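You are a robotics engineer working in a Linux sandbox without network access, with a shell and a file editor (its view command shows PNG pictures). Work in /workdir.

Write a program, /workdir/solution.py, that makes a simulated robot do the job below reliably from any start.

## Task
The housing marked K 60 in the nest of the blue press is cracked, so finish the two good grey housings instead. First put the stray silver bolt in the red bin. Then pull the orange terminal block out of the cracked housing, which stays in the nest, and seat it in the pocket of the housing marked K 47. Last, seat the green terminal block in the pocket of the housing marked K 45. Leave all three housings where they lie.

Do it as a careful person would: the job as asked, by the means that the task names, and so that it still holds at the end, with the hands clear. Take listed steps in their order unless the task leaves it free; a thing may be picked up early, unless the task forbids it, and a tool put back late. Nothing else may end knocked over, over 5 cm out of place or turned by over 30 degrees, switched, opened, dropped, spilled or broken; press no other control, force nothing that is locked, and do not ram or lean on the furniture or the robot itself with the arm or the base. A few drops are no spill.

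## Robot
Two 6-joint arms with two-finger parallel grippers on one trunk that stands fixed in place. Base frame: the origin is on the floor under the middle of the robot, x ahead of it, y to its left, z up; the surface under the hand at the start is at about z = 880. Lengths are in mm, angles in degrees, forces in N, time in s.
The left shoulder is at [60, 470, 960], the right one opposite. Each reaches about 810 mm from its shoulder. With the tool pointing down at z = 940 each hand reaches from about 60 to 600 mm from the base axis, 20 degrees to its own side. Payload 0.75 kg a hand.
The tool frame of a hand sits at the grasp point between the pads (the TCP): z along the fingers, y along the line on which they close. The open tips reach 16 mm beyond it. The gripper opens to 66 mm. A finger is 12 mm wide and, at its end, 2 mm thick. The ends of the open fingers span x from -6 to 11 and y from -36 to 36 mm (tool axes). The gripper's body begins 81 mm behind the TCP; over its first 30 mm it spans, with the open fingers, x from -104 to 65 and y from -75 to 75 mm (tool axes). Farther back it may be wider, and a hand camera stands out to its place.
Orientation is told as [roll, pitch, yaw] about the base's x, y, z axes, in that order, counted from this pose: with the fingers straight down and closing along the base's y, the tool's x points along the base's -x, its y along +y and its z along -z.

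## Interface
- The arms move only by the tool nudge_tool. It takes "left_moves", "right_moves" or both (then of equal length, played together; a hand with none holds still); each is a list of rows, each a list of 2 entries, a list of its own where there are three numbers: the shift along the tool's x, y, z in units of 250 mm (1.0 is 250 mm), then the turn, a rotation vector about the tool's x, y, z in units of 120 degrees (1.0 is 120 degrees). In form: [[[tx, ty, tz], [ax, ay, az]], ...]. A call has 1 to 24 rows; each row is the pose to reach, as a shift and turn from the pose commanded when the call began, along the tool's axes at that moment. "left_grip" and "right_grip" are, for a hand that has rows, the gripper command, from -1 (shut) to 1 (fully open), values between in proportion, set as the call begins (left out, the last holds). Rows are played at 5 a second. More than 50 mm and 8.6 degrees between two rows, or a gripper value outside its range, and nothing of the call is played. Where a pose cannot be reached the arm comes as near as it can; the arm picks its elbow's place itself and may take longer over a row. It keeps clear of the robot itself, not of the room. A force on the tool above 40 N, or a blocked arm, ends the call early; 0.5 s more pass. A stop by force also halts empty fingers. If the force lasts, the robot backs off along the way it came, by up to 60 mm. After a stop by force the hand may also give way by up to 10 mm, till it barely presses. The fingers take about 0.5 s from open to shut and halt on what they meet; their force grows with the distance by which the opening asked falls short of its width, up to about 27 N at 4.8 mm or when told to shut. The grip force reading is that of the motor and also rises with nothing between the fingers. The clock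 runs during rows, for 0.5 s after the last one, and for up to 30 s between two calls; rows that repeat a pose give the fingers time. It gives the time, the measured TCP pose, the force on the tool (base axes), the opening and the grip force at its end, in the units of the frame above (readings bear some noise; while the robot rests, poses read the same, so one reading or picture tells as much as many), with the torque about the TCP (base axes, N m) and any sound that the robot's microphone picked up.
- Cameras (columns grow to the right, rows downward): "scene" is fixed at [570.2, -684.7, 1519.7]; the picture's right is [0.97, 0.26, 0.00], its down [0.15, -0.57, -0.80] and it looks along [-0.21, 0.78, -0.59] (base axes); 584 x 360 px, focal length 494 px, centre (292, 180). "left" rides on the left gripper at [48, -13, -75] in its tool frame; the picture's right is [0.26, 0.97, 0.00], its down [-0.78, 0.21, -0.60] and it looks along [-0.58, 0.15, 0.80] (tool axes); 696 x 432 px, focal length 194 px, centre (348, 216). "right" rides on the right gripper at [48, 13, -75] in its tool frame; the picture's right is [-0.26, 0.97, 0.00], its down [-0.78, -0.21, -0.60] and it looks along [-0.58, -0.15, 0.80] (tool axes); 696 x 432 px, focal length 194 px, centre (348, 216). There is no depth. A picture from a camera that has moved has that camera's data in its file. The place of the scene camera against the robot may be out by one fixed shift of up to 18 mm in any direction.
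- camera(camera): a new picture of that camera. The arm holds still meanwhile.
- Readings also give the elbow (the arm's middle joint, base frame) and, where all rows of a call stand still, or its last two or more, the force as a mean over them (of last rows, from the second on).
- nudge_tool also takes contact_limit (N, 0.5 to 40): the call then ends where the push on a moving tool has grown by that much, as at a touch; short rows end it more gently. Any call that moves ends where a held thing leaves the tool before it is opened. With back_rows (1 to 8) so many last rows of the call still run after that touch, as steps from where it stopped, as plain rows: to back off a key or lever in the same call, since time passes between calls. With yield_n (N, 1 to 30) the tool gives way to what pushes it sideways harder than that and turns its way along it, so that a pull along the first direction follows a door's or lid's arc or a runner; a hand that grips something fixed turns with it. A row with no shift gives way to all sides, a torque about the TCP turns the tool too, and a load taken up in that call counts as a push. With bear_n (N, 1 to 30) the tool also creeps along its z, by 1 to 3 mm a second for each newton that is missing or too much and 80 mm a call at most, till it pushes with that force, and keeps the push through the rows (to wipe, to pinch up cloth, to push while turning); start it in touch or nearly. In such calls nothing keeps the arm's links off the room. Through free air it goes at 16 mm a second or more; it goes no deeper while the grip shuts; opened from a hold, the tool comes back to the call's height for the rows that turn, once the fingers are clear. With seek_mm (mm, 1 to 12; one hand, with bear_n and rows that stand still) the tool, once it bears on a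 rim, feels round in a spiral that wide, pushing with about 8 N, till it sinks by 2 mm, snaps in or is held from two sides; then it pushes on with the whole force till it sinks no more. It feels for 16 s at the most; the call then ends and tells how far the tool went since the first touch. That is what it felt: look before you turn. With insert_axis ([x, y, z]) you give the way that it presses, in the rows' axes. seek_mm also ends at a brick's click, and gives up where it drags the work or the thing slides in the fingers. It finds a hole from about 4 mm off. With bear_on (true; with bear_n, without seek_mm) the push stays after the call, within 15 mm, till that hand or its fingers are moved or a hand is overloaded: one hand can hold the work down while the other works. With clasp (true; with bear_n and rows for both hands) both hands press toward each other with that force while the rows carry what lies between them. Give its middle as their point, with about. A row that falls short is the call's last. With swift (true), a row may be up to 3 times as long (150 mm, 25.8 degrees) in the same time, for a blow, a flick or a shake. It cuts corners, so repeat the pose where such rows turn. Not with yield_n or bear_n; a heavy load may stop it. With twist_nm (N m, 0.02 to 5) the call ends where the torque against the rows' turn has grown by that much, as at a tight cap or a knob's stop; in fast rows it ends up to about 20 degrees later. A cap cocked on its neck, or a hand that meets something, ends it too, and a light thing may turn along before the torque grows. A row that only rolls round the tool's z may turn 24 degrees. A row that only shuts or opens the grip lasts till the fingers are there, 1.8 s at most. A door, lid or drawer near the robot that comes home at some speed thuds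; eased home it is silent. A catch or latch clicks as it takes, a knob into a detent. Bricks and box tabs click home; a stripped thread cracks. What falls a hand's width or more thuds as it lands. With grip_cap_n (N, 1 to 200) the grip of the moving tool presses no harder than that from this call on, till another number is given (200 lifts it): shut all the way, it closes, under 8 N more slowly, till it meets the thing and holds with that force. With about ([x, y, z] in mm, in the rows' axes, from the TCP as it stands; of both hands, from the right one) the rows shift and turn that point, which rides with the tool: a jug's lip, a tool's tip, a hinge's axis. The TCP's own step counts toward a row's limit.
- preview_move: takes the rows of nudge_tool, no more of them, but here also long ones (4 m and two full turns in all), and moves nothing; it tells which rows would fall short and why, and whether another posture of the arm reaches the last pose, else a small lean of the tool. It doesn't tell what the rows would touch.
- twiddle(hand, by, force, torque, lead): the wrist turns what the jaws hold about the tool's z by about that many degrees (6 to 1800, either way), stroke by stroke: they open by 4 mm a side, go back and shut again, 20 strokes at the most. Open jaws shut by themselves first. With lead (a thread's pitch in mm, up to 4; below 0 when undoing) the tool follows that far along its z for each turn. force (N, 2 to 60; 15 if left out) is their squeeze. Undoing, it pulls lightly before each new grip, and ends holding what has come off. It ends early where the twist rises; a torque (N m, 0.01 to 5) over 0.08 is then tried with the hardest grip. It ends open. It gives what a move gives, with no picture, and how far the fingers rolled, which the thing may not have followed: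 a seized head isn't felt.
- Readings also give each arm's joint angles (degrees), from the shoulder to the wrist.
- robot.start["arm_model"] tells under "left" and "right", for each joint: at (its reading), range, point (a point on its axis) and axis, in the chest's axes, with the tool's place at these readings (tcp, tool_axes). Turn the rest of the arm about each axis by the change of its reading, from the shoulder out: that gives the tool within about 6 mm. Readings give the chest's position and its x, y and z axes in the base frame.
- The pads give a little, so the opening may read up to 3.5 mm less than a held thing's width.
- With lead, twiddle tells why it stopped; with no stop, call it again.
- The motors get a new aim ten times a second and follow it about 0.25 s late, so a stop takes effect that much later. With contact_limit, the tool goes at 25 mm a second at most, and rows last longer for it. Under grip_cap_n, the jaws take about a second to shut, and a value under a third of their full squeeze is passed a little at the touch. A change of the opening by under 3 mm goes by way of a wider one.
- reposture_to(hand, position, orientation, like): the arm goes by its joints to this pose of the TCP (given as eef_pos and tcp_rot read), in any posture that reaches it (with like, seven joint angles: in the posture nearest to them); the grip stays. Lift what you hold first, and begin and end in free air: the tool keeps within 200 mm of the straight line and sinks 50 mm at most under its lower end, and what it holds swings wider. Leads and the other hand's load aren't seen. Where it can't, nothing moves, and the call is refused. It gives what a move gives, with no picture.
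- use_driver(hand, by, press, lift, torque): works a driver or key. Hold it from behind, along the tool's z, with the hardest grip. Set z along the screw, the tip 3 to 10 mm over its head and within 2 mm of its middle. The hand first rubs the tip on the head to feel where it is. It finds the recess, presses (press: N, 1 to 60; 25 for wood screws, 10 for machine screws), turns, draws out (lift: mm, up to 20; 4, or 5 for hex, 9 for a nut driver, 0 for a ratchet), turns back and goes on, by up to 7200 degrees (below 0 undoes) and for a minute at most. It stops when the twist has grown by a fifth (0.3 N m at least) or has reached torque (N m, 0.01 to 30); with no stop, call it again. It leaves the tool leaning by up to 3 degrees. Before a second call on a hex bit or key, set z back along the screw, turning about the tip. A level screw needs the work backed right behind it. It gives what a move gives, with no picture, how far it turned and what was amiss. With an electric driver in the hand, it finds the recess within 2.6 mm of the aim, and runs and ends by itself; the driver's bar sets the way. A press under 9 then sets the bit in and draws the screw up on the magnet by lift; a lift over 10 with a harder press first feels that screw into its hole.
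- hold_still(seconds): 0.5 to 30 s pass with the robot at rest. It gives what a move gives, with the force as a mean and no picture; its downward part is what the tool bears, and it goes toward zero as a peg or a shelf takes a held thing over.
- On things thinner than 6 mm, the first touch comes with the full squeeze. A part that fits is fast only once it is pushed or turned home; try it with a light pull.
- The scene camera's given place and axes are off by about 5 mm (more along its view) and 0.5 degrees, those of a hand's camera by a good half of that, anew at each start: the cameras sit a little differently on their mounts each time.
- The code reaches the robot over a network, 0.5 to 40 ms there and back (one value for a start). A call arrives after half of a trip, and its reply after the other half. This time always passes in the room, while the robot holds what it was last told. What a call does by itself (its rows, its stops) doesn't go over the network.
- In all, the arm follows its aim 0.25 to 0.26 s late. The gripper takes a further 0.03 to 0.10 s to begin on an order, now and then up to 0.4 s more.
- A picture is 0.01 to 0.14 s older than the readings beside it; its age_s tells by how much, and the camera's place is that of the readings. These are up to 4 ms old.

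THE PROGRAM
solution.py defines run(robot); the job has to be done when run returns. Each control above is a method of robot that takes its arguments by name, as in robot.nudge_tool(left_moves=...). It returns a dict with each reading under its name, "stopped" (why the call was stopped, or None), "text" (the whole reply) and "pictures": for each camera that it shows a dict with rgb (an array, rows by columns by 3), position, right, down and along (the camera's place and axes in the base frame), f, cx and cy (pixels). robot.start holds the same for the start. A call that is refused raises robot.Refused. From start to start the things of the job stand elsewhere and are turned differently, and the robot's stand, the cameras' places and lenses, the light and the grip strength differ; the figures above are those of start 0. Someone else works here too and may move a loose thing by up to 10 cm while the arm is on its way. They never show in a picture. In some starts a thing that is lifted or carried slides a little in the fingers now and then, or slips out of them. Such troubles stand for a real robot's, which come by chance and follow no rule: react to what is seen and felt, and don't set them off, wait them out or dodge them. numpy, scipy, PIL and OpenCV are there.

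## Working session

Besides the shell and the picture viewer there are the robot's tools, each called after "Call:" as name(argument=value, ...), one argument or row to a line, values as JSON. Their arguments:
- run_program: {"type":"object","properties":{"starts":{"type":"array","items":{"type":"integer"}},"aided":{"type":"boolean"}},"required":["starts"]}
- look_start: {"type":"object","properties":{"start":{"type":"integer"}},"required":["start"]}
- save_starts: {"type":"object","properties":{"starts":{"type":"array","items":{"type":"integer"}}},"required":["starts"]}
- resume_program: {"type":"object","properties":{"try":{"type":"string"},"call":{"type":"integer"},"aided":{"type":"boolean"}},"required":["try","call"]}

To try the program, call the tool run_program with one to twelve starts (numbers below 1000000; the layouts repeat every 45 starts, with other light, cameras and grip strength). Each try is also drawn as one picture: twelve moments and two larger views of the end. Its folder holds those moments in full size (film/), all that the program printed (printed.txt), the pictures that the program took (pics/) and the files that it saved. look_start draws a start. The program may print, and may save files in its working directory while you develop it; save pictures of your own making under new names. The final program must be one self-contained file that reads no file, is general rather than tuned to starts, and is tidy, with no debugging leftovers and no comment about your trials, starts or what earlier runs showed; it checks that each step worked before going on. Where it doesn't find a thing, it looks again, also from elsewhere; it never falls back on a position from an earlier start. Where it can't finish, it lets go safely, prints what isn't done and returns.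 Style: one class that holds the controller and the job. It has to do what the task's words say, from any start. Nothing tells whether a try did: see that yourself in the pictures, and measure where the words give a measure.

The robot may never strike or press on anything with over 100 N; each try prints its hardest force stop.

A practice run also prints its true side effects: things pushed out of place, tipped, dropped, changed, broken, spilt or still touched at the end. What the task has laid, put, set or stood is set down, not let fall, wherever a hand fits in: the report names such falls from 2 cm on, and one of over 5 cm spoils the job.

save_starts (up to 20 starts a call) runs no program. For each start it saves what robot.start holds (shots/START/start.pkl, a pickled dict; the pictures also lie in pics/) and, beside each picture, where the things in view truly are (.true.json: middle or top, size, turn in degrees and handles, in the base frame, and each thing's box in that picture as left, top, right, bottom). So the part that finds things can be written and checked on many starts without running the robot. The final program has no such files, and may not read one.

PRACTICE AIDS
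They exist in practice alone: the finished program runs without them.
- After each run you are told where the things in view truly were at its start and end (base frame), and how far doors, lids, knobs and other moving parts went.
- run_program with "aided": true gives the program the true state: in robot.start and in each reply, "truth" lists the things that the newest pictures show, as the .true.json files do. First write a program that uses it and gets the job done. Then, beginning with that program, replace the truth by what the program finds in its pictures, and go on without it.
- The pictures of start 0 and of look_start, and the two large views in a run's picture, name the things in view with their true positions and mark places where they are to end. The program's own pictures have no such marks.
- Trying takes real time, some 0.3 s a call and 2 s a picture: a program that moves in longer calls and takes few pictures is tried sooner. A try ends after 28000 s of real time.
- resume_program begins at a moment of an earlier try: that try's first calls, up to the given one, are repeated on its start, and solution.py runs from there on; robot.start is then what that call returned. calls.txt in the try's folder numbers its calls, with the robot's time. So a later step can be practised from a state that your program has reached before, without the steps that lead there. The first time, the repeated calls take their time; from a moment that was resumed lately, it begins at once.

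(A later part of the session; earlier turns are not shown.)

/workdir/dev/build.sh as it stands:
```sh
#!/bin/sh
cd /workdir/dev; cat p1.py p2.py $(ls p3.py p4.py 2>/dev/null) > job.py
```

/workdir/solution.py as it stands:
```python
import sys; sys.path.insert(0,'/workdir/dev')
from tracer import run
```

```bash
cd /workdir/dev; sed -n 502,600p p2.py; cat p3.py
```

```text
            return turned
    return fit


def block_place(view, colour):
    """Roughly where a block of a colour lies on the bench, or None."""
    return next((blob.place for blob in colour_blobs(view, colour, BENCH + 14)
                 if on_bench(blob.place) and 12 < blob.width < 55), None)


def bolt_axes(lies):
    """The directions of bolts. A bolt's lie is x, y, z of its thread's middle, heading and rise."""
    heading, rise = np.radians(lies[..., 3]), np.radians(lies[..., 4])
    flat = np.cos(rise)
    return np.stack([np.cos(heading) * flat, np.sin(heading) * flat, np.sin(rise)], axis=-1)


def bolt_pose(lie):
    return pose(lie[:3], spin((0, 0, lie[3])) @ spin((0, -lie[4], 0)))


def bolt_lie(frame):
    return np.r_[frame[:3, 3], yaw_of(frame), 90 - angle_between(frame[:3, 0], UP)]


def glint(view, lies):
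    """How much each lie looks like a thread: a bright, grey, speckled ridge of the right length."""
    axes = bolt_axes(lies)
    across = unit(np.cross(axes, lies[:, :3] - view.camera[:3, 3]))
    steps = np.array(list(product(np.arange(-39, 40, 2), (-4.7, -1, 1, 4.7))), float)
    pixels = project(view, lies[:, None, :3] + steps @ np.stack([axes, across], axis=1))
    channels = np.log(np.array(cv2.split(sample(view.rgb, pixels))) + 30).reshape(3, -1, 10, 4, 4)
    shade = channels.min(axis=0)
    tinge = (channels.max(axis=0) - shade)[..., 1:3].mean(axis=(2, 3))
    seen = in_sight(view, pixels).reshape(shade.shape)[..., 1:3].all(axis=(2, 3))
    middle, flanks = shade[..., 1:3].mean(axis=(2, 3)), shade[..., ::3].mean(axis=2)
    ridge = np.tanh((middle - 0.7 * flanks.max(axis=2) - 0.3 * flanks.min(axis=2)) / 0.28)
    ridge *= seen * np.clip((0.45 - tinge) / 0.2, 0, 1)
    speckle = np.tanh(np.abs(np.diff(shade[..., 1:3], axis=2)).mean(axis=(2, 3)) / 0.02)
    thread = (ridge * speckle)[:, 2:8]
    beyond = np.maximum(ridge[:, [0, 1, 8, 9]], 0).mean(axis=1)
    return (thread.mean(axis=1) + np.sort(thread, axis=1)[:, 1]) / 2 - 0.55 * beyond


def refine_bolt(views, lie, spread):
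    """The lie near a rough one that glints most in all views, and its mean glint."""
    def rating(lies):
        resting = BENCH + 8 + 28 * np.abs(bolt_axes(lies)[:, 2])
        return (np.mean([glint(view, lies) for view in views], axis=0)
                - 0.04 * np.tanh(np.abs(lies[:, 2] - resting) / 10)
                - 0.002 * np.sum(((lies - lie) / spread) ** 2, axis=1))

    chance, best, scatter = np.random.default_rng(0), lie, np.diag(np.square(spread))
    for _ in range(9):
        lies = chance.multivariate_normal(best, scatter, 250)
        elite = lies[np.argsort(-rating(lies))[:20]]
        best, scatter = elite.mean(axis=0), 1.5 * np.cov(elite.T)
    return best, np.mean([glint(view, best[None])[0] for view in views])


def find_standing_bolt(views, place, reach):
    """The lie near a place that looks most like a bolt on its head, and how its end gleams."""
    radius = np.hypot(*np.mgrid[-8:9, -8:9])
    arc = np.triu(np.float32(np.abs(radius - 7) < 1))
    arc *= arc[::-1]
    low, gleams = place[:2] - reach, []
    for view in views:
        grey, seen = top_view(view, level(0, 0, BENCH + BOLT_LENGTH), low, low + 2 * reach + 0.5, 1)
        shade = np.log(grey + 30)
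        around = [cv2.filter2D(shade, -1, np.rot90(arc, k) / arc.sum()) for k in range(4)]
        contrast = cv2.erode(shade, np.uint8(radius < 3.1)) - np.sort(around, axis=0)[2]
        gleams.append(contrast * cv2.erode(np.uint8(seen), np.uint8(radius < 5)))
    gleam = np.min(gleams, axis=0)
    row, column = np.unravel_index(gleam.argmax(), gleam.shape)
    return np.r_[low + (column, row), BENCH + BOLT_LENGTH - 25, 0, 90], np.tanh(gleam.max() / 0.22)


def find_bolt(views, housings):
    """The lie outside the housings that looks most like the bolt in all views, and its glint."""
    guesses = []
    for view in views:
        shade = np.log(cv2.GaussianBlur(view.rgb.min(axis=2), (0, 0), 1.2) + 30)
        bright = cv2.morphologyEx(shade, cv2.MORPH_TOPHAT, square(13)) * ~view.blind
        peaks = np.argwhere((bright > 0.1) & (bright == cv2.dilate(bright, square(5))))
        lies = np.array([np.r_[place, heading, rise] for pixel in peaks[:, ::-1]
                         for rise, height in ((0, 8), (25, 20))
                         for place in [on_plane(view, pixel, BENCH + height)]
                         if on_bench(place) and np.linalg.norm(place - view.camera[:3, 3]) < 330
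                         for heading in range(0, 360 if rise else 180, 12)])[:30000]
        scores = glint(view, lies) if len(lies) else []
        for _ in range(min(3, len(lies))):
            guesses.append(refine_bolt([view], lies[scores.argmax()], (8, 8, 0.1, 6, 0.1))[0])
            scores[np.linalg.norm(lies[:, :2] - guesses[-1][:2], axis=1) < 25] = -1
    results = [refine_bolt(views, guess, (6, 6, 8, 10, 20)) for guess in guesses]
    results = [(lie, shine) for lie, shine in results
               if all(distance_from(lie[:3], frame, HOUSING_BODY) > 2.5 for frame in housings)]
    return max(results, key=lambda result: result[1], default=(None, 0.0))


# -------------------------------------------------------------------------------------- arms

UPPER_ARM, FOREARM, HAND_LENGTH = 305.85, 300.0, 199.7
FINGERS_DOWN = np.diag([-1.0, 1.0, -1.0])
TIP_CORNERS = np.array([(-2.0, 0.0, 16.0), (8.0, 0.0, 16.0)])
FINGERTIP = TIP_CORNERS.mean(axis=0)
FULL_OPENING = 66.0
# Joints: waist, shoulder (from upright), elbow, forearm roll, wrist bend, wrist roll.
JOINTS_LOW = np.array([-110, -60, 17, -150, 18, -168])
JOINTS_HIGH = np.array([110, 79, 150, 150, 118, 168])
# With a straighter elbow, the arm reads its own friction as a large force and may stop for it.
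STRETCHED, EASY_REACH = 36.0, 576.0
# How far friction keeps each joint from its aim after it has turned up or down, and what the
# arm's weight adds to that at the shoulder for each mm of reach.
JOINT_PLAY = np.array([[-0.2, -0.68, -0.45, -0.15, -0.2, -0.12], [0.2, 0.68, 0.5, 0.15, 0.3, 0.12]])
SHOULDER_SAG = np.array([0.0025, 0.0045])
# How far the joints may truly be from their readings.
OFFSET_SPREAD = np.array([1.0, 1.2, 1.8, 2.5, 2.5, 2.5])


def about(axis, angles):
    return spin(np.multiply.outer(angles, np.eye(3)["xyz".index(axis)]))


def arm_tool(shoulder, joints):
    """The tool's pose for a posture, or for each of a stack."""
    waist, lean, bend, roll, flex, twist = np.moveaxis(np.asarray(joints, float), -1, 0)
    forearm = about("z", waist) @ about("y", lean + bend)
    axes = forearm @ about("z", roll) @ about("y", flex) @ about("z", twist)
    elbow = shoulder + UPPER_ARM * (about("z", waist) @ about("y", lean))[..., 2]
    wrist = elbow + FOREARM * forearm[..., 2]
    return pose(wrist + HAND_LENGTH * axes[..., 2], axes)


def arm_joints(shoulder, tool):
    """The joints for a pose or a stack of poses, with the elbow up and the wrist bent forward."""
    x, y, z = np.moveaxis(tool[..., :3, 3] - HAND_LENGTH * tool[..., :3, 2] - shoulder, -1, 0)
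    stretch = (x * x + y * y + z * z - UPPER_ARM ** 2 - FOREARM ** 2) / (2 * UPPER_ARM * FOREARM)
    bend = np.arccos(np.clip(stretch, -1, 1))
    forearm_share = np.arctan2(FOREARM * np.sin(bend), UPPER_ARM + FOREARM * np.cos(bend))
    lean = np.arctan2(np.hypot(x, y), z) - forearm_share
    waist, lean, bend = np.degrees([np.arctan2(y, x), lean, bend])
    hand = about("y", -lean - bend) @ about("z", -waist) @ tool[..., :3, :3]
    wrist = np.degrees([np.arctan2(hand[..., 1, 2], hand[..., 0, 2]),
                        np.arccos(np.clip(hand[..., 2, 2], -1, 1)),
                        np.arctan2(hand[..., 2, 1], -hand[..., 2, 0])])
    return np.stack([waist, lean, bend, *wrist], axis=-1)


def joint_lag(joints, play, way):
    """How far joints rest from their aims; way is 1 for those that turned up last, -1 for down."""
    lean, bend = np.radians([joints[..., 1:2], joints[..., 2:3]])
    reach = (UPPER_ARM * np.sin(lean) + FOREARM * np.sin(lean + bend)) * np.eye(6)[1]
    rising, falling = (friction + sag * reach for friction, sag in zip(play, SHOULDER_SAG))
    return (rising + falling) / 2 + way * (rising - falling) / 2


def joint_room(joints):
    return np.minimum(joints - JOINTS_LOW, JOINTS_HIGH - joints).min(axis=-1)


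def stretch_costs(joints):
    return (np.maximum(STRETCHED - joints[..., 2], 0) / 9) ** 2


def swing_between(shoulder, start, end):
    """Poses between two others, as the joints turn evenly and the height changes evenly."""
    first, last = arm_joints(shoulder, np.array([start, end]))
    count = 2 + int(np.abs((last - first) * (3, 3, 2, 1.2, 1.2, 1.2)).max() / 8)
    tools = arm_tool(shoulder, np.linspace(first, last, count))
    tools[:, 2, 3] = np.linspace(start[2, 3], end[2, 3], count)
    return tools[1:-1]


def lattice(low, high, spacing):
    """Points on the edges of a box."""
    ticks = [np.linspace(a, b, 1 + int(np.ceil((b - a) / spacing))) for a, b in zip(low, high)]
    points = np.array(list(product(*ticks)))
    return points[np.sum((points == low) | (points == high), axis=1) >= 2]


def hand_points(hand, opening):
    """Points on the fingers, the gripper, the cameras and the line of sight, in tool axes."""
    sections = [[np.interp(z, FINGER[::-1, 0], column[::-1]) for column in FINGER.T]
                for z in range(16, -73, -8)]
    finger = np.array([(x, opening / 2 + y, z) for z, x0, x1, y0, y1 in sections
                       for x, y in ((x0, y0), (x0, y1), ((x0 + x1) / 2, y1), (x1, y1), (x1, y0))])
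    side = 1 if hand == "right" else -1
    return np.vstack([finger, finger * (1, -1, 1), lattice((-22, -75, -112), (22, 75, -81), 16),
                      lattice((45, 5, -94), (65, 25, -74), 10) * (1, side, 1),
                      lattice((-108, -23, -140), (-60, 23, -92), 24),
                      lattice((-30, -30, -215), (30, 30, -125), 30),
                      np.linspace((16, 4 * side, -25), (48, 13 * side, -75), 7)])


def box_distance(points, low, high):
    """How far points are from a box; negative inside it."""
    beyond = np.maximum(np.float32(low) - points, points - np.float32(high))
    x, y, z = np.moveaxis(beyond, -1, 0)
    deepest = np.maximum(np.maximum(x, y), z)
    return np.where(deepest < 0, deepest, np.sqrt(sum(np.maximum(k, 0) ** 2 for k in (x, y, z))))


def distance_from(points, frame, boxes):
    local = np.float32(apply(inverse(frame), points))
    return np.min([box_distance(local, *box) for box in boxes], axis=0)


# ------------------------------------------------------------------------------------ grasps

SET_DOWN_TILTS = np.arange(-45, 56, 5)
# The places, against the middle of a pocket, at which a block is offered to it in turn.
FEELING_PATTERN = [(0, 0), (0, 0), (0, 0), (0.8, 0), (-0.8, 0), (0, 0.8), (0, -0.8),
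                   (1, 1), (1, -1), (-1, 1), (-1, -1)]


def pointing(tip, heading, tilt, lean=0.0):
    """The tool with its fingertips at a place; tilt swings them from down toward the heading."""
    axes = about("z", heading) @ about("x", lean) @ FINGERS_DOWN @ about("y", -tilt)
    return pose(tip, axes) @ pose(-FINGERTIP)


def block_grasps(block, skews, depth):
    """Grips over a block's upper sides, in its own frame. Skewed ones turn it as they close."""
    tops = RESTING_AXES[RESTING_AXES[:, 2] @ block[2, :3] > 0.25]
    which, side, skew, tilt = combinations(range(len(tops)), (0, 90, 180, 270), skews,
                                           range(-55, 76, 5))
    top = tops[np.int32(which)]
    half = (np.abs(top) @ BLOCK_HALF).T
    tip = np.outer(half[2] - depth + 5 * np.abs(np.sin(np.radians(tilt))), UP)
    width = 2 * np.where(side % 180, half[0], half[1])
    return SimpleNamespace(poses=pose(axes=inverse(top)) @ pointing(tip, side + skew, tilt),
                           openings=width + 14 + np.abs(skew) / 3,
                           costs=(tilt / 50) ** 2 + np.abs(skew) / 8)


def bolt_grasps(bolt):
    """Grips across the bolt's thread, in its own frame."""
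    turns = range(0, 360, 45 if bolt[2, 0] > 0.95 else 180)
    along, turn, tilt, lean, opening = combinations(range(-15, 16, 5), turns, range(-45, 46, 15),
                                                    (0, 12, -12, 24, -24), (20, 28))
    axis = apply(bolt, np.outer(along, (1, 0, 0)))
    dip = np.abs(np.sin(np.radians([lean, tilt])))
    lowest = BENCH + 2 + (dip[0] * opening / 2 + dip[1] * 5)
    tip = np.c_[axis[:, :2], np.maximum(axis[:, 2] - 8, lowest)]
    shallow = np.maximum(tip[:, 2] - axis[:, 2] + 6, 0)
    costs = (((along + 8 * bolt[2, 0]) / 14) ** 2 + (tilt / 40) ** 2 + (lean / 20) ** 2
             + (28 - opening) / 10 + shallow ** 2 / 2)
    return SimpleNamespace(poses=inverse(bolt) @ pointing(tip, yaw_of(bolt) + turn, tilt, lean),
                           openings=opening, costs=costs)


def bin_grasps(_):
    """Pinches on the bin's walls, in its own frame."""
    wall, along, flip, tilt = combinations((0, 90, 180, 270), range(-50, 51, 25), (0, 180),
                                           range(-45, 46, 15))
    tip = np.outer(along, (1, 0, 0)) + (0, 93, BIN_HEIGHT - 20)
    return SimpleNamespace(poses=pose(axes=about("z", wall)) @ pointing(tip, flip, tilt),
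                           openings=np.full(len(wall), 40.0),
                           costs=(along / 50) ** 2 + (tilt / 30) ** 2)


def set_down_costs(holds):
    """For blocks held so in the tool, how badly each of SET_DOWN_TILTS stands them upright."""
    upward = pointing((0, 0, 0), 0, SET_DOWN_TILTS)[:, 2, :3] @ holds[..., :3, :3]
    lean = np.degrees(np.arccos(np.clip(np.abs(upward).max(axis=-1), 0, 1)))
    quarter_turns = np.round(1 - upward[..., 2])
    return np.where(lean < 24, lean / 10 + (SET_DOWN_TILTS / 55) ** 4 + 10 * quarter_turns, np.inf)


def lowered_onto(tools, load, height):
    """Tool poses, each moved up or down till the lowest point of its load is at a height."""
    return shifted(tools, np.outer(height - apply(tools, load)[..., 2].min(axis=1), UP))
```

```bash
cd /workdir; sh dev/build.sh; cp dev/job.py solution.py; cmp dev/job_v7.py solution.py; grep -n "truth\|open(\|import " solution.py; python -c "import ast;ast.parse(open('solution.py').read())"
```

```text
7:from contextlib import suppress
8:from functools import lru_cache
9:from itertools import product
10:from types import SimpleNamespace
12:import cv2
13:import numpy as np
14:from scipy.optimize import minimize
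15:from scipy.spatial.transform import Rotation
```

Call:
run_program(
  starts=[30,31,32,33,34,35,36,37,38,39,40,41],
)

```text
start 30: the program ran to its end; ended at 236 s after 203 calls; force stops 0; side effects: none; picture: runs/035_start30/film.png
truly, at the start (base frame, mm): bolt middle [424.0, -160.0, 899.0], turned -118.0 degrees; red reject bin middle [315.0, -12.0, 920.0], turned 98.0 degrees; terminal block middle [658.0, -28.0, 931.0], turned -90.0 degrees; K 47 pocket top [418.0, -209.0, 888.0], turned -90.0 degrees; terminal block middle [642.0, 142.0, 893.0], turned 155.0 degrees; K 45 pocket top [376.0, 271.0, 888.0], turned -105.0 degrees; switch housing middle [382.0, 247.0, 892.0], turned -105.0 degrees; switch housing middle [430.0, -231.0, 892.0], turned -90.0 degrees; press lever middle [679.0, -32.0, 1196.0], turned to -0.0 degrees (shut 0.0, open 70.0); press ram middle [684.0, -77.0, 1074.0], slid to -0.0 (shut -1.0, open 52.0); marking die middle [684.0, -77.0, 987.0], slid to -0.0 (shut 0.0, open 11.0)
truly, at the end (base frame, mm): bolt middle [365.0, -14.0, 892.0], turned -108.0 degrees; red reject bin middle [366.0, -10.0, 920.0], turned 99.0 degrees; terminal block middle [419.0, -208.0, 901.0], turned -90.0 degrees; K 47 pocket top [418.0, -208.0, 888.0], turned -90.0 degrees; terminal block middle [378.0, 273.0, 901.0], turned -106.0 degrees; K 45 pocket top [377.0, 272.0, 888.0], turned -106.0 degrees; switch housing middle [382.0, 247.0, 892.0], turned -106.0 degrees; test fixture clamp middle [638.0, -513.0, 1064.0], turned to 0.0 degrees (shut 90.0, open 0.0); switch housing middle [430.0, -230.0, 892.0], turned -90.0 degrees; test fixture tilting table middle [693.0, -487.0, 1010.0], turned to 0.0 degrees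 (shut 0.0, open 65.0)
truly, parts that move: press lever turns from 0 (shut) to 70 (open) degrees: -0 at the start, -0 to -0 on the way, -0 at the end; press ram slides from -1 (shut) to 52 (open) mm: -0 at the start, -0 to -0 on the way, -0 at the end; marking die slides from 0 (shut) to 11 (open) mm: -0 at the start, -0 to -0 on the way, -0 at the end; test fixture tilting table turns from 0 (shut) to 65 (open) degrees: 0 at the start, 0 to 0 on the way, 0 at the end; test fixture clamp turns from 90 (shut) to 0 (open) degrees: 0 at the start, 0 to 0 on the way, 0 at the end
The job is done.

start 31: the program ran to its end; ended at 250 s after 191 calls; force stops 0; side effects: none; picture: runs/035_start31/film.png
truly, at the start (base frame, mm): bolt middle [424.0, -160.0, 899.0], turned -118.0 degrees; red reject bin middle [344.0, -28.0, 920.0], turned 7.0 degrees; terminal block middle [658.0, -28.0, 931.0], turned -90.0 degrees; K 47 pocket top [418.0, -209.0, 888.0], turned -90.0 degrees; terminal block middle [643.0, 234.0, 893.0], turned -16.0 degrees; K 45 pocket top [485.0, 153.0, 888.0], turned 99.0 degrees; switch housing middle [430.0, -231.0, 892.0], turned -90.0 degrees; switch housing middle [470.0, 173.0, 892.0], turned 99.0 degrees; press lever middle [679.0, -32.0, 1196.0], turned to -0.0 degrees (shut 0.0, open 70.0); press ram middle [684.0, -77.0, 1074.0], slid to -0.0 (shut -1.0, open 52.0); marking die middle [684.0, -77.0, 987.0], slid to -0.0 (shut 0.0, open 11.0)
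truly, at the end (base frame, mm): bolt middle [339.0, -42.0, 892.0], turned -110.0 degrees; red reject bin middle [344.0, -28.0, 920.0], turned 7.0 degrees; terminal block middle [419.0, -208.0, 901.0], turned -90.0 degrees; K 47 pocket top [418.0, -209.0, 888.0], turned -90.0 degrees; terminal block middle [488.0, 152.0, 901.0], turned 99.0 degrees; K 45 pocket top [487.0, 152.0, 888.0], turned 99.0 degrees; test fixture clamp middle [638.0, -513.0, 1064.0], turned to 0.0 degrees (shut 90.0, open 0.0); switch housing middle [430.0, -231.0, 892.0], turned -90.0 degrees; test fixture tilting table middle [693.0, -487.0, 1010.0], turned to 0.0 degrees (shut 0.0, open 65.0); switch housing middle [472.0, 172.0, 892.0], turned 99.0 degrees
truly, parts that move: press lever turns from 0 (shut) to 70 (open) degrees: -0 at the start, -0 to -0 on the way, -0 at the end; press ram slides from -1 (shut) to 52 (open) mm: -0 at the start, -0 to -0 on the way, -0 at the end; marking die slides from 0 (shut) to 11 (open) mm: -0 at the start, -0 to -0 on the way, -0 at the end; test fixture clamp turns from 90 (shut) to 0 (open) degrees: 0 at the start, 0 to 0 on the way, 0 at the end; test fixture tilting table turns from 0 (shut) to 65 (open) degrees: 0 at the start, 0 to 0 on the way, 0 at the end; test fixture clamp spindle slides from 0 (shut) to 8 (open) mm: 0 at the start, 0 to 0 on the way, 0 at the end; air valve turns from 0 (shut) to 90 (open) degrees: 90 at the start, 90 to 90 on the way, 90 at the end
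The job is done.

start 32: the program ran to its end; ended at 244 s after 193 calls; force stops 0; side effects: none; picture: runs/035_start32/film.png
truly, at the start (base frame, mm): bolt middle [421.0, -224.0, 906.0], turned -106.0 degrees; red reject bin middle [435.0, -99.0, 920.0], turned 10.0 degrees; terminal block middle [658.0, -78.0, 931.0], turned -90.0 degrees; K 47 pocket top [418.0, -259.0, 888.0], turned -90.0 degrees; terminal block middle [453.0, 63.0, 893.0], turned 98.0 degrees; K 45 pocket top [386.0, 200.0, 888.0], turned 49.0 degrees; switch housing middle [430.0, -281.0, 892.0], turned -90.0 degrees; switch housing middle [391.0, 224.0, 892.0], turned 49.0 degrees; press ram middle [684.0, -127.0, 1074.0], slid to -0.0 (shut -1.0, open 52.0); press lever middle [679.0, -82.0, 1196.0], turned to -0.0 degrees (shut 0.0, open 70.0)
truly, at the end (base frame, mm): bolt middle [436.0, -97.0, 893.0], turned -112.0 degrees; red reject bin middle [437.0, -97.0, 920.0], turned 10.0 degrees; terminal block middle [420.0, -259.0, 901.0], turned -90.0 degrees; K 47 pocket top [419.0, -260.0, 888.0], turned -90.0 degrees; terminal block middle [386.0, 199.0, 901.0], turned 49.0 degrees; K 45 pocket top [386.0, 199.0, 888.0], turned 49.0 degrees; switch housing middle [431.0, -282.0, 892.0], turned -90.0 degrees; switch housing middle [391.0, 224.0, 892.0], turned 49.0 degrees; test fixture clamp middle [638.0, -563.0, 1064.0], turned to 0.0 degrees (shut 90.0, open 0.0); test fixture tilting table middle [693.0, -537.0, 1010.0], turned to 0.0 degrees (shut 0.0, open 65.0)
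truly, parts that move: press ram slides from -1 (shut) to 52 (open) mm: -0 at the start, -0 to -0 on the way, -0 at the end; press lever turns from 0 (shut) to 70 (open) degrees: -0 at the start, -0 to -0 on the way, -0 at the end; test fixture clamp turns from 90 (shut) to 0 (open) degrees: 0 at the start, 0 to 0 on the way, 0 at the end; test fixture tilting table turns from 0 (shut) to 65 (open) degrees: 0 at the start, 0 to 0 on the way, 0 at the end; marking die slides from 0 (shut) to 11 (open) mm: -0 at the start, -0 to -0 on the way, -0 at the end; test fixture clamp spindle slides from 0 (shut) to 8 (open) mm: 0 at the start, 0 to 0 on the way, 0 at the end
Setback: green: not where it was
The job is done.

start 33: the program ran to its end; ended at 260 s after 182 calls; force stops 0; side effects: none; picture: runs/035_start33/film.png
truly, at the start (base frame, mm): bolt middle [424.0, -210.0, 899.0], turned -118.0 degrees; red reject bin middle [386.0, -63.0, 920.0], turned 170.0 degrees; terminal block middle [658.0, -78.0, 931.0], turned -90.0 degrees; K 47 pocket top [418.0, -259.0, 888.0], turned -90.0 degrees; terminal block middle [520.0, 87.0, 893.0], turned 26.0 degrees; K 45 pocket top [382.0, 192.0, 888.0], turned -135.0 degrees; switch housing middle [375.0, 168.0, 892.0], turned -135.0 degrees; switch housing middle [430.0, -281.0, 892.0], turned -90.0 degrees; press ram middle [684.0, -127.0, 1074.0], slid to -0.0 (shut -1.0, open 52.0); press lever middle [679.0, -82.0, 1196.0], turned to -0.0 degrees (shut 0.0, open 70.0); cracked housing middle [670.0, -100.0, 922.0], turned -90.0 degrees
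truly, at the end (base frame, mm): bolt middle [380.0, -70.0, 892.0], turned -127.0 degrees; red reject bin middle [386.0, -63.0, 920.0], turned 170.0 degrees; terminal block middle [420.0, -257.0, 901.0], turned -90.0 degrees; K 47 pocket top [419.0, -258.0, 888.0], turned -90.0 degrees; terminal block middle [381.0, 191.0, 901.0], turned -135.0 degrees; K 45 pocket top [381.0, 191.0, 888.0], turned -135.0 degrees; switch housing middle [431.0, -280.0, 892.0], turned -90.0 degrees; test fixture clamp middle [638.0, -563.0, 1064.0], turned to 0.0 degrees (shut 90.0, open 0.0); switch housing middle [374.0, 167.0, 892.0], turned -135.0 degrees; test fixture tilting table middle [693.0, -537.0, 1010.0], turned to 0.0 degrees (shut 0.0, open 65.0)
truly, parts that move: press ram slides from -1 (shut) to 52 (open) mm: -0 at the start, -0 to -0 on the way, -0 at the end; press lever turns from 0 (shut) to 70 (open) degrees: -0 at the start, -0 to -0 on the way, -0 at the end; test fixture clamp turns from 90 (shut) to 0 (open) degrees: 0 at the start, 0 to 0 on the way, 0 at the end; test fixture tilting table turns from 0 (shut) to 65 (open) degrees: 0 at the start, 0 to 0 on the way, 0 at the end; marking die slides from 0 (shut) to 11 (open) mm: -0 at the start, -0 to -0 on the way, -0 at the end; test fixture clamp spindle slides from 0 (shut) to 8 (open) mm: 0 at the start, 0 to 0 on the way, 0 at the end
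The job is done.

start 34: the program ran to its end; ended at 249 s after 188 calls; force stops 0; side effects: none; picture: runs/035_start34/film.png
truly, at the start (base frame, mm): bolt middle [424.0, -160.0, 899.0], turned -118.0 degrees; red reject bin middle [473.0, -37.0, 920.0], turned 80.0 degrees; terminal block middle [658.0, -28.0, 931.0], turned -90.0 degrees; K 47 pocket top [418.0, -209.0, 888.0], turned -90.0 degrees; terminal block middle [507.0, 137.0, 893.0], turned -89.0 degrees; K 45 pocket top [458.0, 275.0, 888.0], turned 135.0 degrees; switch housing middle [430.0, -231.0, 892.0], turned -90.0 degrees; switch housing middle [434.0, 282.0, 892.0], turned 135.0 degrees; press lever middle [679.0, -32.0, 1196.0], turned to -0.0 degrees (shut 0.0, open 70.0); press ram middle [684.0, -77.0, 1074.0], slid to -0.0 (shut -1.0, open 52.0); marking die middle [684.0, -77.0, 987.0], slid to -0.0 (shut 0.0, open 11.0)
truly, at the end (base frame, mm): bolt middle [479.0, -30.0, 892.0], turned -131.0 degrees; red reject bin middle [479.0, -29.0, 920.0], turned 77.0 degrees; terminal block middle [419.0, -208.0, 901.0], turned -91.0 degrees; K 47 pocket top [419.0, -209.0, 888.0], turned -90.0 degrees; terminal block middle [458.0, 274.0, 901.0], turned 135.0 degrees; K 45 pocket top [458.0, 275.0, 888.0], turned 135.0 degrees; switch housing middle [434.0, 282.0, 892.0], turned 135.0 degrees; test fixture clamp middle [638.0, -513.0, 1064.0], turned to 0.0 degrees (shut 90.0, open 0.0); switch housing middle [431.0, -231.0, 892.0], turned -90.0 degrees; test fixture tilting table middle [693.0, -487.0, 1010.0], turned to 0.0 degrees (shut 0.0, open 65.0)
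truly, parts that move: press lever turns from 0 (shut) to 70 (open) degrees: -0 at the start, -0 to -0 on the way, -0 at the end; press ram slides from -1 (shut) to 52 (open) mm: -0 at the start, -0 to -0 on the way, -0 at the end; marking die slides from 0 (shut) to 11 (open) mm: -0 at the start, -0 to -0 on the way, -0 at the end; test fixture tilting table turns from 0 (shut) to 65 (open) degrees: 0 at the start, 0 to 0 on the way, 0 at the end; test fixture clamp spindle slides from 0 (shut) to 8 (open) mm: 0 at the start, 0 to 0 on the way, 0 at the end; test fixture clamp turns from 90 (shut) to 0 (open) degrees: 0 at the start, 0 to 0 on the way, 0 at the end
The job is done.

start 35: the program ran to its end; ended at 274 s after 203 calls; force stops 0; side effects: none; picture: runs/035_start35/film.png
truly, at the start (base frame, mm): bolt middle [424.0, -160.0, 899.0], turned -118.0 degrees; red reject bin middle [378.0, -32.0, 920.0], turned 21.0 degrees; terminal block middle [658.0, -28.0, 931.0], turned -90.0 degrees; K 47 pocket top [418.0, -209.0, 888.0], turned -90.0 degrees; terminal block middle [575.0, 187.0, 893.0], turned -44.0 degrees; K 45 pocket top [345.0, 287.0, 888.0], turned -9.0 degrees; switch housing middle [369.0, 295.0, 892.0], turned -9.0 degrees; switch housing middle [430.0, -231.0, 892.0], turned -90.0 degrees; press lever middle [679.0, -32.0, 1196.0], turned to -0.0 degrees (shut 0.0, open 70.0); press ram middle [684.0, -77.0, 1074.0], slid to -0.0 (shut -1.0, open 52.0)
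truly, at the end (base frame, mm): bolt middle [441.0, 61.0, 892.0], turned -97.0 degrees; red reject bin middle [429.0, 49.0, 920.0], turned 21.0 degrees; terminal block middle [419.0, -208.0, 901.0], turned -90.0 degrees; K 47 pocket top [418.0, -209.0, 888.0], turned -90.0 degrees; terminal block middle [347.0, 286.0, 901.0], turned -9.0 degrees; K 45 pocket top [346.0, 286.0, 888.0], turned -9.0 degrees; switch housing middle [370.0, 295.0, 892.0], turned -9.0 degrees; test fixture clamp middle [638.0, -513.0, 1064.0], turned to 0.0 degrees (shut 90.0, open 0.0); switch housing middle [430.0, -231.0, 892.0], turned -90.0 degrees; test fixture tilting table middle [693.0, -487.0, 1010.0], turned to 0.0 degrees (shut 0.0, open 65.0)
truly, parts that move: press lever turns from 0 (shut) to 70 (open) degrees: -0 at the start, -0 to -0 on the way, -0 at the end; press ram slides from -1 (shut) to 52 (open) mm: -0 at the start, -0 to -0 on the way, -0 at the end; test fixture clamp turns from 90 (shut) to 0 (open) degrees: 0 at the start, 0 to 0 on the way, 0 at the end; test fixture tilting table turns from 0 (shut) to 65 (open) degrees: 0 at the start, 0 to 0 on the way, 0 at the end; marking die slides from 0 (shut) to 11 (open) mm: -0 at the start, -0 to -0 on the way, -0 at the end; test fixture clamp spindle slides from 0 (shut) to 8 (open) mm: 0 at the start, 0 to 0 on the way, 0 at the end
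Setback: bin: not where it was
Setback: bin: not where it was
The job is done.

start 36: the program ran to its end; ended at 257 s after 186 calls; force stops 0; side effects: none; picture: runs/035_start36/film.png
truly, at the start (base frame, mm): bolt middle [424.0, -160.0, 899.0], turned -118.0 degrees; red reject bin middle [391.0, -38.0, 920.0], turned -74.0 degrees; terminal block middle [658.0, -28.0, 931.0], turned -90.0 degrees; K 47 pocket top [418.0, -209.0, 888.0], turned -90.0 degrees; terminal block middle [576.0, 95.0, 893.0], turned 170.0 degrees; K 45 pocket top [304.0, 126.0, 888.0], turned 5.0 degrees; switch housing middle [325.0, 140.0, 892.0], turned 5.0 degrees; switch housing middle [430.0, -231.0, 892.0], turned -90.0 degrees; press lever middle [679.0, -32.0, 1196.0], turned to -0.0 degrees (shut 0.0, open 70.0); press ram middle [684.0, -77.0, 1074.0], slid to -0.0 (shut -1.0, open 52.0)
truly, at the end (base frame, mm): bolt middle [387.0, -53.0, 892.0], turned -100.0 degrees; red reject bin middle [390.0, -35.0, 920.0], turned -73.0 degrees; terminal block middle [421.0, -207.0, 901.0], turned -90.0 degrees; K 47 pocket top [420.0, -208.0, 888.0], turned -90.0 degrees; terminal block middle [303.0, 126.0, 901.0], turned 5.0 degrees; K 45 pocket top [303.0, 126.0, 888.0], turned 5.0 degrees; test fixture clamp middle [638.0, -513.0, 1064.0], turned to 0.0 degrees (shut 90.0, open 0.0); switch housing middle [431.0, -230.0, 892.0], turned -90.0 degrees; test fixture tilting table middle [693.0, -487.0, 1010.0], turned to 0.0 degrees (shut 0.0, open 65.0); switch housing middle [324.0, 140.0, 892.0], turned 5.0 degrees
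truly, parts that move: press lever turns from 0 (shut) to 70 (open) degrees: -0 at the start, -0 to -0 on the way, -0 at the end; press ram slides from -1 (shut) to 52 (open) mm: -0 at the start, -0 to -0 on the way, -0 at the end; test fixture tilting table turns from 0 (shut) to 65 (open) degrees: 0 at the start, 0 to 0 on the way, 0 at the end; marking die slides from 0 (shut) to 11 (open) mm: -0 at the start, -0 to -0 on the way, -0 at the end; air valve turns from 0 (shut) to 90 (open) degrees: 90 at the start, 90 to 90 on the way, 90 at the end; test fixture clamp turns from 90 (shut) to 0 (open) degrees: 0 at the start, 0 to 0 on the way, 0 at the end
The job is done.

start 37: the program ran to its end; ended at 235 s after 179 calls; force stops 0; side effects: none; picture: runs/035_start37/film.png
truly, at the start (base frame, mm): bolt middle [424.0, -160.0, 899.0], turned -118.0 degrees; red reject bin middle [454.0, -27.0, 920.0], turned 168.0 degrees; terminal block middle [658.0, -28.0, 931.0], turned -90.0 degrees; K 47 pocket top [418.0, -209.0, 888.0], turned -90.0 degrees; terminal block middle [597.0, 254.0, 893.0], turned 150.0 degrees; K 45 pocket top [333.0, 216.0, 888.0], turned 147.0 degrees; switch housing middle [308.0, 218.0, 892.0], turned 147.0 degrees; switch housing middle [430.0, -231.0, 892.0], turned -90.0 degrees; press lever middle [679.0, -32.0, 1196.0], turned to -0.0 degrees (shut 0.0, open 70.0); press ram middle [684.0, -77.0, 1074.0], slid to -0.0 (shut -1.0, open 52.0)
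truly, at the end (base frame, mm): bolt middle [448.0, -37.0, 892.0], turned -128.0 degrees; red reject bin middle [455.0, -27.0, 920.0], turned 167.0 degrees; terminal block middle [419.0, -208.0, 901.0], turned -90.0 degrees; K 47 pocket top [418.0, -209.0, 888.0], turned -90.0 degrees; terminal block middle [333.0, 216.0, 901.0], turned 148.0 degrees; K 45 pocket top [333.0, 216.0, 888.0], turned 147.0 degrees; test fixture clamp middle [638.0, -513.0, 1064.0], turned to 0.0 degrees (shut 90.0, open 0.0); switch housing middle [308.0, 218.0, 892.0], turned 147.0 degrees; switch housing middle [430.0, -231.0, 892.0], turned -90.0 degrees; test fixture tilting table middle [693.0, -487.0, 1010.0], turned to 0.0 degrees (shut 0.0, open 65.0)
truly, parts that move: press lever turns from 0 (shut) to 70 (open) degrees: -0 at the start, -0 to -0 on the way, -0 at the end; press ram slides from -1 (shut) to 52 (open) mm: -0 at the start, -0 to -0 on the way, -0 at the end; test fixture clamp turns from 90 (shut) to 0 (open) degrees: 0 at the start, 0 to 0 on the way, 0 at the end; test fixture tilting table turns from 0 (shut) to 65 (open) degrees: 0 at the start, 0 to 0 on the way, 0 at the end; marking die slides from 0 (shut) to 11 (open) mm: -0 at the start, -0 to -0 on the way, -0 at the end; test fixture clamp spindle slides from 0 (shut) to 8 (open) mm: 0 at the start, 0 to 0 on the way, 0 at the end
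The job is done.

start 38: the program ran to its end; ended at 275 s after 210 calls; force stops 0; side effects: none; picture: runs/035_start38/film.png
truly, at the start (base frame, mm): bolt middle [415.0, -166.0, 902.0], turned -109.0 degrees; red reject bin middle [418.0, -29.0, 920.0], turned 64.0 degrees; terminal block middle [658.0, -28.0, 931.0], turned -90.0 degrees; K 47 pocket top [418.0, -209.0, 888.0], turned -90.0 degrees; terminal block middle [654.0, 164.0, 893.0], turned 74.0 degrees; K 45 pocket top [370.0, 245.0, 888.0], turned 117.0 degrees; switch housing middle [349.0, 259.0, 892.0], turned 117.0 degrees; switch housing middle [430.0, -231.0, 892.0], turned -90.0 degrees; press lever middle [679.0, -32.0, 1196.0], turned to -0.0 degrees (shut 0.0, open 70.0); press ram middle [684.0, -77.0, 1074.0], slid to -0.0 (shut -1.0, open 52.0)
truly, at the end (base frame, mm): bolt middle [404.0, -35.0, 893.0], turned -146.0 degrees; red reject bin middle [418.0, -27.0, 920.0], turned 64.0 degrees; terminal block middle [418.0, -209.0, 901.0], turned -90.0 degrees; K 47 pocket top [418.0, -209.0, 888.0], turned -90.0 degrees; terminal block middle [373.0, 243.0, 901.0], turned 117.0 degrees; K 45 pocket top [373.0, 242.0, 888.0], turned 117.0 degrees; switch housing middle [352.0, 256.0, 892.0], turned 117.0 degrees; test fixture clamp middle [638.0, -513.0, 1064.0], turned to 0.0 degrees (shut 90.0, open 0.0); switch housing middle [430.0, -231.0, 892.0], turned -90.0 degrees; test fixture tilting table middle [693.0, -487.0, 1010.0], turned to 0.0 degrees (shut 0.0, open 65.0)
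truly, parts that move: press lever turns from 0 (shut) to 70 (open) degrees: -0 at the start, -0 to -0 on the way, -0 at the end; press ram slides from -1 (shut) to 52 (open) mm: -0 at the start, -0 to -0 on the way, -0 at the end; test fixture tilting table turns from 0 (shut) to 65 (open) degrees: 0 at the start, 0 to 0 on the way, 0 at the end; marking die slides from 0 (shut) to 11 (open) mm: -0 at the start, -0 to -0 on the way, -0 at the end; test fixture clamp turns from 90 (shut) to 0 (open) degrees: 0 at the start, 0 to 0 on the way, 0 at the end
Setback: green: not where it was
The job is done.

start 39: the program ran to its end; ended at 283 s after 191 calls; force stops 0; side effects: none; picture: runs/035_start39/film.png
truly, at the start (base frame, mm): bolt middle [424.0, -160.0, 899.0], turned -118.0 degrees; red reject bin middle [466.0, -18.0, 920.0], turned -178.0 degrees; terminal block middle [658.0, -28.0, 931.0], turned -90.0 degrees; K 47 pocket top [418.0, -209.0, 888.0], turned -90.0 degrees; terminal block middle [501.0, 192.0, 893.0], turned 72.0 degrees; K 45 pocket top [482.0, 282.0, 888.0], turned -11.0 degrees; switch housing middle [430.0, -231.0, 892.0], turned -90.0 degrees; switch housing middle [506.0, 290.0, 892.0], turned -11.0 degrees; press lever middle [679.0, -32.0, 1196.0], turned to -0.0 degrees (shut 0.0, open 70.0); press ram middle [684.0, -77.0, 1074.0], slid to -0.0 (shut -1.0, open 52.0)
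truly, at the end (base frame, mm): bolt middle [506.0, 58.0, 892.0], turned -118.0 degrees; red reject bin middle [475.0, 35.0, 920.0], turned -179.0 degrees; terminal block middle [419.0, -208.0, 901.0], turned -90.0 degrees; K 47 pocket top [418.0, -209.0, 888.0], turned -90.0 degrees; terminal block middle [483.0, 281.0, 901.0], turned -11.0 degrees; K 45 pocket top [482.0, 282.0, 888.0], turned -11.0 degrees; test fixture clamp middle [638.0, -513.0, 1064.0], turned to 0.0 degrees (shut 90.0, open 0.0); switch housing middle [430.0, -231.0, 892.0], turned -90.0 degrees; switch housing middle [506.0, 290.0, 892.0], turned -11.0 degrees; test fixture tilting table middle [693.0, -487.0, 1010.0], turned to 0.0 degrees (shut 0.0, open 65.0)
truly, parts that move: press lever turns from 0 (shut) to 70 (open) degrees: -0 at the start, -0 to -0 on the way, -0 at the end; press ram slides from -1 (shut) to 52 (open) mm: -0 at the start, -0 to -0 on the way, -0 at the end; test fixture tilting table turns from 0 (shut) to 65 (open) degrees: 0 at the start, 0 to 0 on the way, 0 at the end; marking die slides from 0 (shut) to 11 (open) mm: -0 at the start, -0 to -0 on the way, -0 at the end; test fixture clamp spindle slides from 0 (shut) to 8 (open) mm: 0 at the start, 0 to 0 on the way, 0 at the end; test fixture clamp turns from 90 (shut) to 0 (open) degrees: 0 at the start, 0 to 0 on the way, 0 at the end; test fixture clamp pad slides from 0 (shut) to 3 (open) mm: -0 at the start, -0 to -0 on the way, -0 at the end
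The job is done.

start 40: the program ran to its end; ended at 198 s after 151 calls; force stops 0; side effects: none; picture: runs/035_start40/film.png
truly, at the start (base frame, mm): bolt middle [474.0, -310.0, 899.0], turned -118.0 degrees; red reject bin middle [451.0, -65.0, 920.0], turned -95.0 degrees; terminal block middle [708.0, -178.0, 931.0], turned -90.0 degrees; K 47 pocket top [468.0, -359.0, 888.0], turned -90.0 degrees; terminal block middle [587.0, 125.0, 893.0], turned -76.0 degrees; K 45 pocket top [463.0, 150.0, 888.0], turned 175.0 degrees; switch housing middle [440.0, 140.0, 892.0], turned 175.0 degrees; switch housing middle [480.0, -381.0, 892.0], turned -90.0 degrees; press lever middle [729.0, -182.0, 1196.0], turned to -0.0 degrees (shut 0.0, open 70.0)
truly, at the end (base frame, mm): bolt middle [448.0, -94.0, 892.0], turned -120.0 degrees; red reject bin middle [451.0, -65.0, 920.0], turned -95.0 degrees; terminal block middle [468.0, -358.0, 901.0], turned -90.0 degrees; K 47 pocket top [468.0, -357.0, 888.0], turned -90.0 degrees; terminal block middle [463.0, 151.0, 901.0], turned 175.0 degrees; K 45 pocket top [462.0, 151.0, 888.0], turned 175.0 degrees; switch housing middle [480.0, -379.0, 892.0], turned -90.0 degrees; switch housing middle [439.0, 141.0, 892.0], turned 175.0 degrees; test fixture clamp middle [688.0, -663.0, 1064.0], turned to 0.0 degrees (shut 90.0, open 0.0)
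truly, parts that move: press lever turns from 0 (shut) to 70 (open) degrees: -0 at the start, -0 to -0 on the way, -0 at the end; test fixture clamp turns from 90 (shut) to 0 (open) degrees: 0 at the start, 0 to 0 on the way, 0 at the end; marking die slides from 0 (shut) to 11 (open) mm: -0 at the start, -0 to -0 on the way, -0 at the end; press ram slides from -1 (shut) to 52 (open) mm: -0 at the start, -0 to -0 on the way, -0 at the end; test fixture tilting table turns from 0 (shut) to 65 (open) degrees: 0 at the start, 0 to 0 on the way, 0 at the end; test fixture clamp pad slides from 0 (shut) to 3 (open) mm: -0 at the start, -0 to -0 on the way, -0 at the end; test fixture clamp spindle slides from 0 (shut) to 8 (open) mm: 0 at the start, 0 to 0 on the way, 0 at the end
The job is done.

start 41: the program ran to its end; ended at 256 s after 183 calls; force stops 0; side effects: none; picture: runs/035_start41/film.png
truly, at the start (base frame, mm): bolt middle [424.0, -60.0, 899.0], turned -118.0 degrees; red reject bin middle [482.0, 69.0, 920.0], turned -106.0 degrees; terminal block middle [658.0, 72.0, 931.0], turned -90.0 degrees; K 47 pocket top [418.0, -109.0, 888.0], turned -90.0 degrees; terminal block middle [620.0, 323.0, 893.0], turned 147.0 degrees; K 45 pocket top [333.0, 282.0, 888.0], turned 135.0 degrees; switch housing middle [309.0, 289.0, 892.0], turned 135.0 degrees; test fixture clamp middle [638.0, -413.0, 1064.0], turned to 0.0 degrees (shut 90.0, open 0.0); switch housing middle [430.0, -131.0, 892.0], turned -90.0 degrees; press lever middle [679.0, 68.0, 1196.0], turned to -0.0 degrees (shut 0.0, open 70.0); test fixture tilting table middle [693.0, -387.0, 1010.0], turned to 0.0 degrees (shut 0.0, open 65.0); press ram middle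 [684.0, 23.0, 1074.0], slid to -0.0 (shut -1.0, open 52.0)
truly, at the end (base frame, mm): bolt middle [469.0, 73.0, 892.0], turned 68.0 degrees; red reject bin middle [483.0, 65.0, 920.0], turned -107.0 degrees; terminal block middle [420.0, -108.0, 901.0], turned -89.0 degrees; K 47 pocket top [419.0, -109.0, 888.0], turned -90.0 degrees; terminal block middle [334.0, 282.0, 901.0], turned 135.0 degrees; K 45 pocket top [333.0, 282.0, 888.0], turned 135.0 degrees; switch housing middle [309.0, 289.0, 892.0], turned 135.0 degrees; test fixture clamp middle [638.0, -413.0, 1064.0], turned to 0.0 degrees (shut 90.0, open 0.0); test fixture tilting table middle [693.0, -387.0, 1010.0], turned to 0.0 degrees (shut 0.0, open 65.0); switch housing middle [431.0, -131.0, 892.0], turned -90.0 degrees
truly, parts that move: test fixture clamp turns from 90 (shut) to 0 (open) degrees: 0 at the start, 0 to 0 on the way, 0 at the end; press lever turns from 0 (shut) to 70 (open) degrees: -0 at the start, -0 to -0 on the way, -0 at the end; test fixture tilting table turns from 0 (shut) to 65 (open) degrees: 0 at the start, 0 to 0 on the way, 0 at the end; press ram slides from -1 (shut) to 52 (open) mm: -0 at the start, -0 to -0 on the way, -0 at the end; marking die slides from 0 (shut) to 11 (open) mm: -0 at the start, -0 to -0 on the way, -0 at the end
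The job is done.
```

View /workdir/runs/035_start35/film.png

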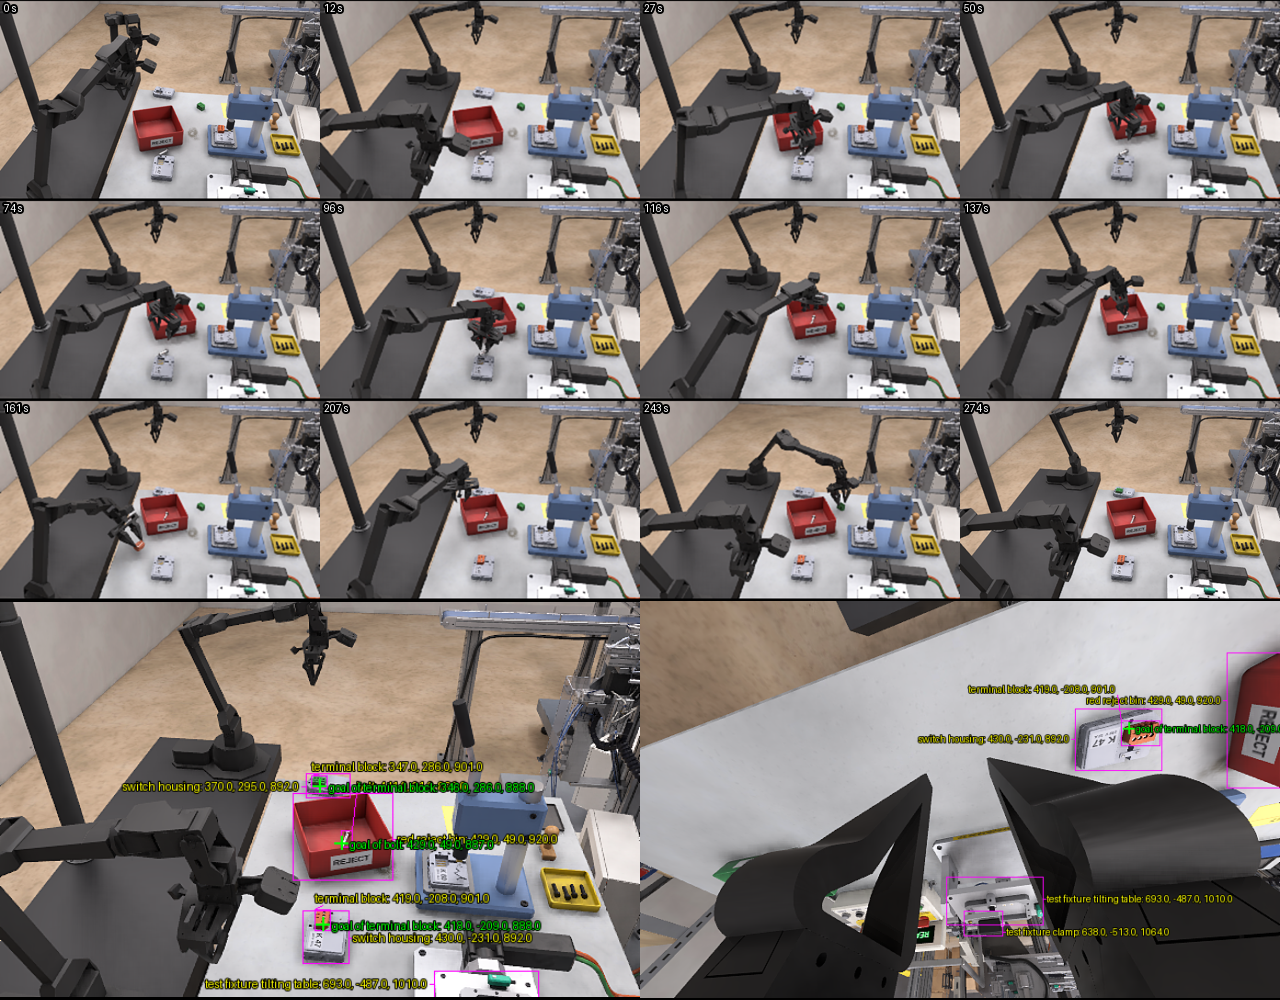

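```bash
cd /workdir; ls runs/035_start35; ls runs/035_start35/pics | tr '\n' ' '; head -c 1500 runs/035_start35/calls.txt
```

```text
calls.txt
film
film.png
pics
printed.txt
solution.py
000_left.json 000_left.png 000_right.json 000_right.png 000_scene.json 000_scene.png 001_scene.json 001_scene.png 008_scene.json 008_scene.png 011_left.json 011_left.png 015_right.json 015_right.png 017_right.json 017_right.png 020_right.json 020_right.png 024_right.json 024_right.png 027_right.json 027_right.png 030_right.json 030_right.png 032_right.json 032_right.png 036_right.json 036_right.png 039_right.json 039_right.png 041_right.json 041_right.png 044_right.json 044_right.png 046_right.json 046_right.png 050_right.json 050_right.png 053_right.json 053_right.png 056_right.json 056_right.png 058_right.json 058_right.png 061_right.json 061_right.png 063_right.json 063_right.png 068_right.json 068_right.png 077_right.json 077_right.png 080_right.json 080_right.png 083_right.json 083_right.png 086_right.json 086_right.png 088_right.json 088_right.png 090_right.json 090_right.png 093_right.json 093_right.png 099_right.json 099_right.png 101_right.json 101_right.png 104_right.json 104_right.png 107_right.json 107_right.png 109_right.json 109_right.png 111_right.json 111_right.png 113_right.json 113_right.png 115_right.json 115_right.png 119_right.json 119_right.png 130_right.json 130_right.png 133_right.json 133_right.png 135_right.json 135_right.png 137_right.json 137_right.png 139_right.json 139_right.png 141_right.json 141_right.png 145_right.json 145_right.png 147_right.json 147_right.png 149_right.json 149_right.png 151_right.json 151_right.png 153_right.json 153_right.png 155_right.json 155_right.png 159_right.json 159_right.png 161_right.json 161_right.png 163_right.json 163_right.png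 168_right.json 168_right.png 171_right.json 171_right.png 174_right.json 174_right.png 176_right.json 176_right.png 178_right.json 178_right.png 180_right.json 180_right.png 182_right.json 182_right.png 184_right.json 184_right.png 190_right.json 190_right.png 192_scene.json 192_scene.png 194_left.json 194_left.png 196_left.json 196_left.png 199_left.json 199_left.png 201_left.json 201_left.png 204_left.json 204_left.png 206_left.json 206_left.png 209_left.json 209_left.png 211_left.json 211_left.png 213_left.json 213_left.png 215_left.json 215_left.png 218_left.json 218_left.png 220_left.json 220_left.png 222_left.json 222_left.png 225_left.json 225_left.png 227_left.json 227_left.png 232_left.json 232_left.png 1 0.2 s camera
2 5.6 s nudge_tool
3 6.3 s nudge_tool
4 11.7 s nudge_tool
5 12.4 s nudge_tool
6 12.4 s camera
7 19.9 s nudge_tool
8 19.9 s camera
9 23.9 s nudge_tool
10 27.4 s nudge_tool
11 27.4 s camera
12 29.3 s nudge_tool
13 29.3 s camera
14 33.1 s nudge_tool
15 33.1 s camera
16 38.5 s nudge_tool
17 40.0 s nudge_tool
18 40.0 s camera
19 45.1 s nudge_tool
20 45.1 s camera
21 50.2 s nudge_tool
22 50.2 s camera
23 54.0 s nudge_tool
24 54.0 s camera
25 59.3 s nudge_tool
26 60.8 s nudge_tool
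27 60.8 s camera
28 66.7 s nudge_tool
29 66.7 s camera
30 71.2 s nudge_tool
31 71.2 s camera
32 74.0 s nudge_tool
33 74.0 s camera
34 77.8 s nudge_tool
35 77.8 s camera
36 83.2 s nudge_tool
37 84.7 s nudge_tool
38 84.7 s camera
39 90.2 s nudge_tool
40 90.2 s camera
41 92.0 s nudge_tool
42 93.3 s nudge_tool
43 93.3 s camera
44 94.7 s nudge_tool
45 94.7 s camera
46 96.1 s nudge_tool
47 96.1 s camera
48 97.7 s nudge_tool
49 97.7 s camera
50 99.3 s nudge_tool
51 101.6 s nudge_tool
52 104.7 s nudge_tool
53 104.7 s camera
54 106.5 s nudge_tool
55 108.6 s nudge_tool
56 110.1 s nudge_tool
57 111.8 s nudge_tool
58 113.6 s nudge_tool
59 115.7 s nudge_tool
60 115.7 s camera
61 118.7 s nudge_tool
62 120.4 s nudge_tool
63 120.4 s camera
64 123.2 s nudge_tool
65 123.2 s camera
66 124.6 s nudge_tool
67 126.1 s nudge_tool
68 126.1 s camera
69 127.4 s nudge_tool
70 127.4 s camera
71 128.8 s nudge_tool
72 128.8 s camera
73 130.3 s nudge_tool
74 130.3 s camera
75 131.9 s nudge_tool
76 134.0 s nudge_tool
77 135
```

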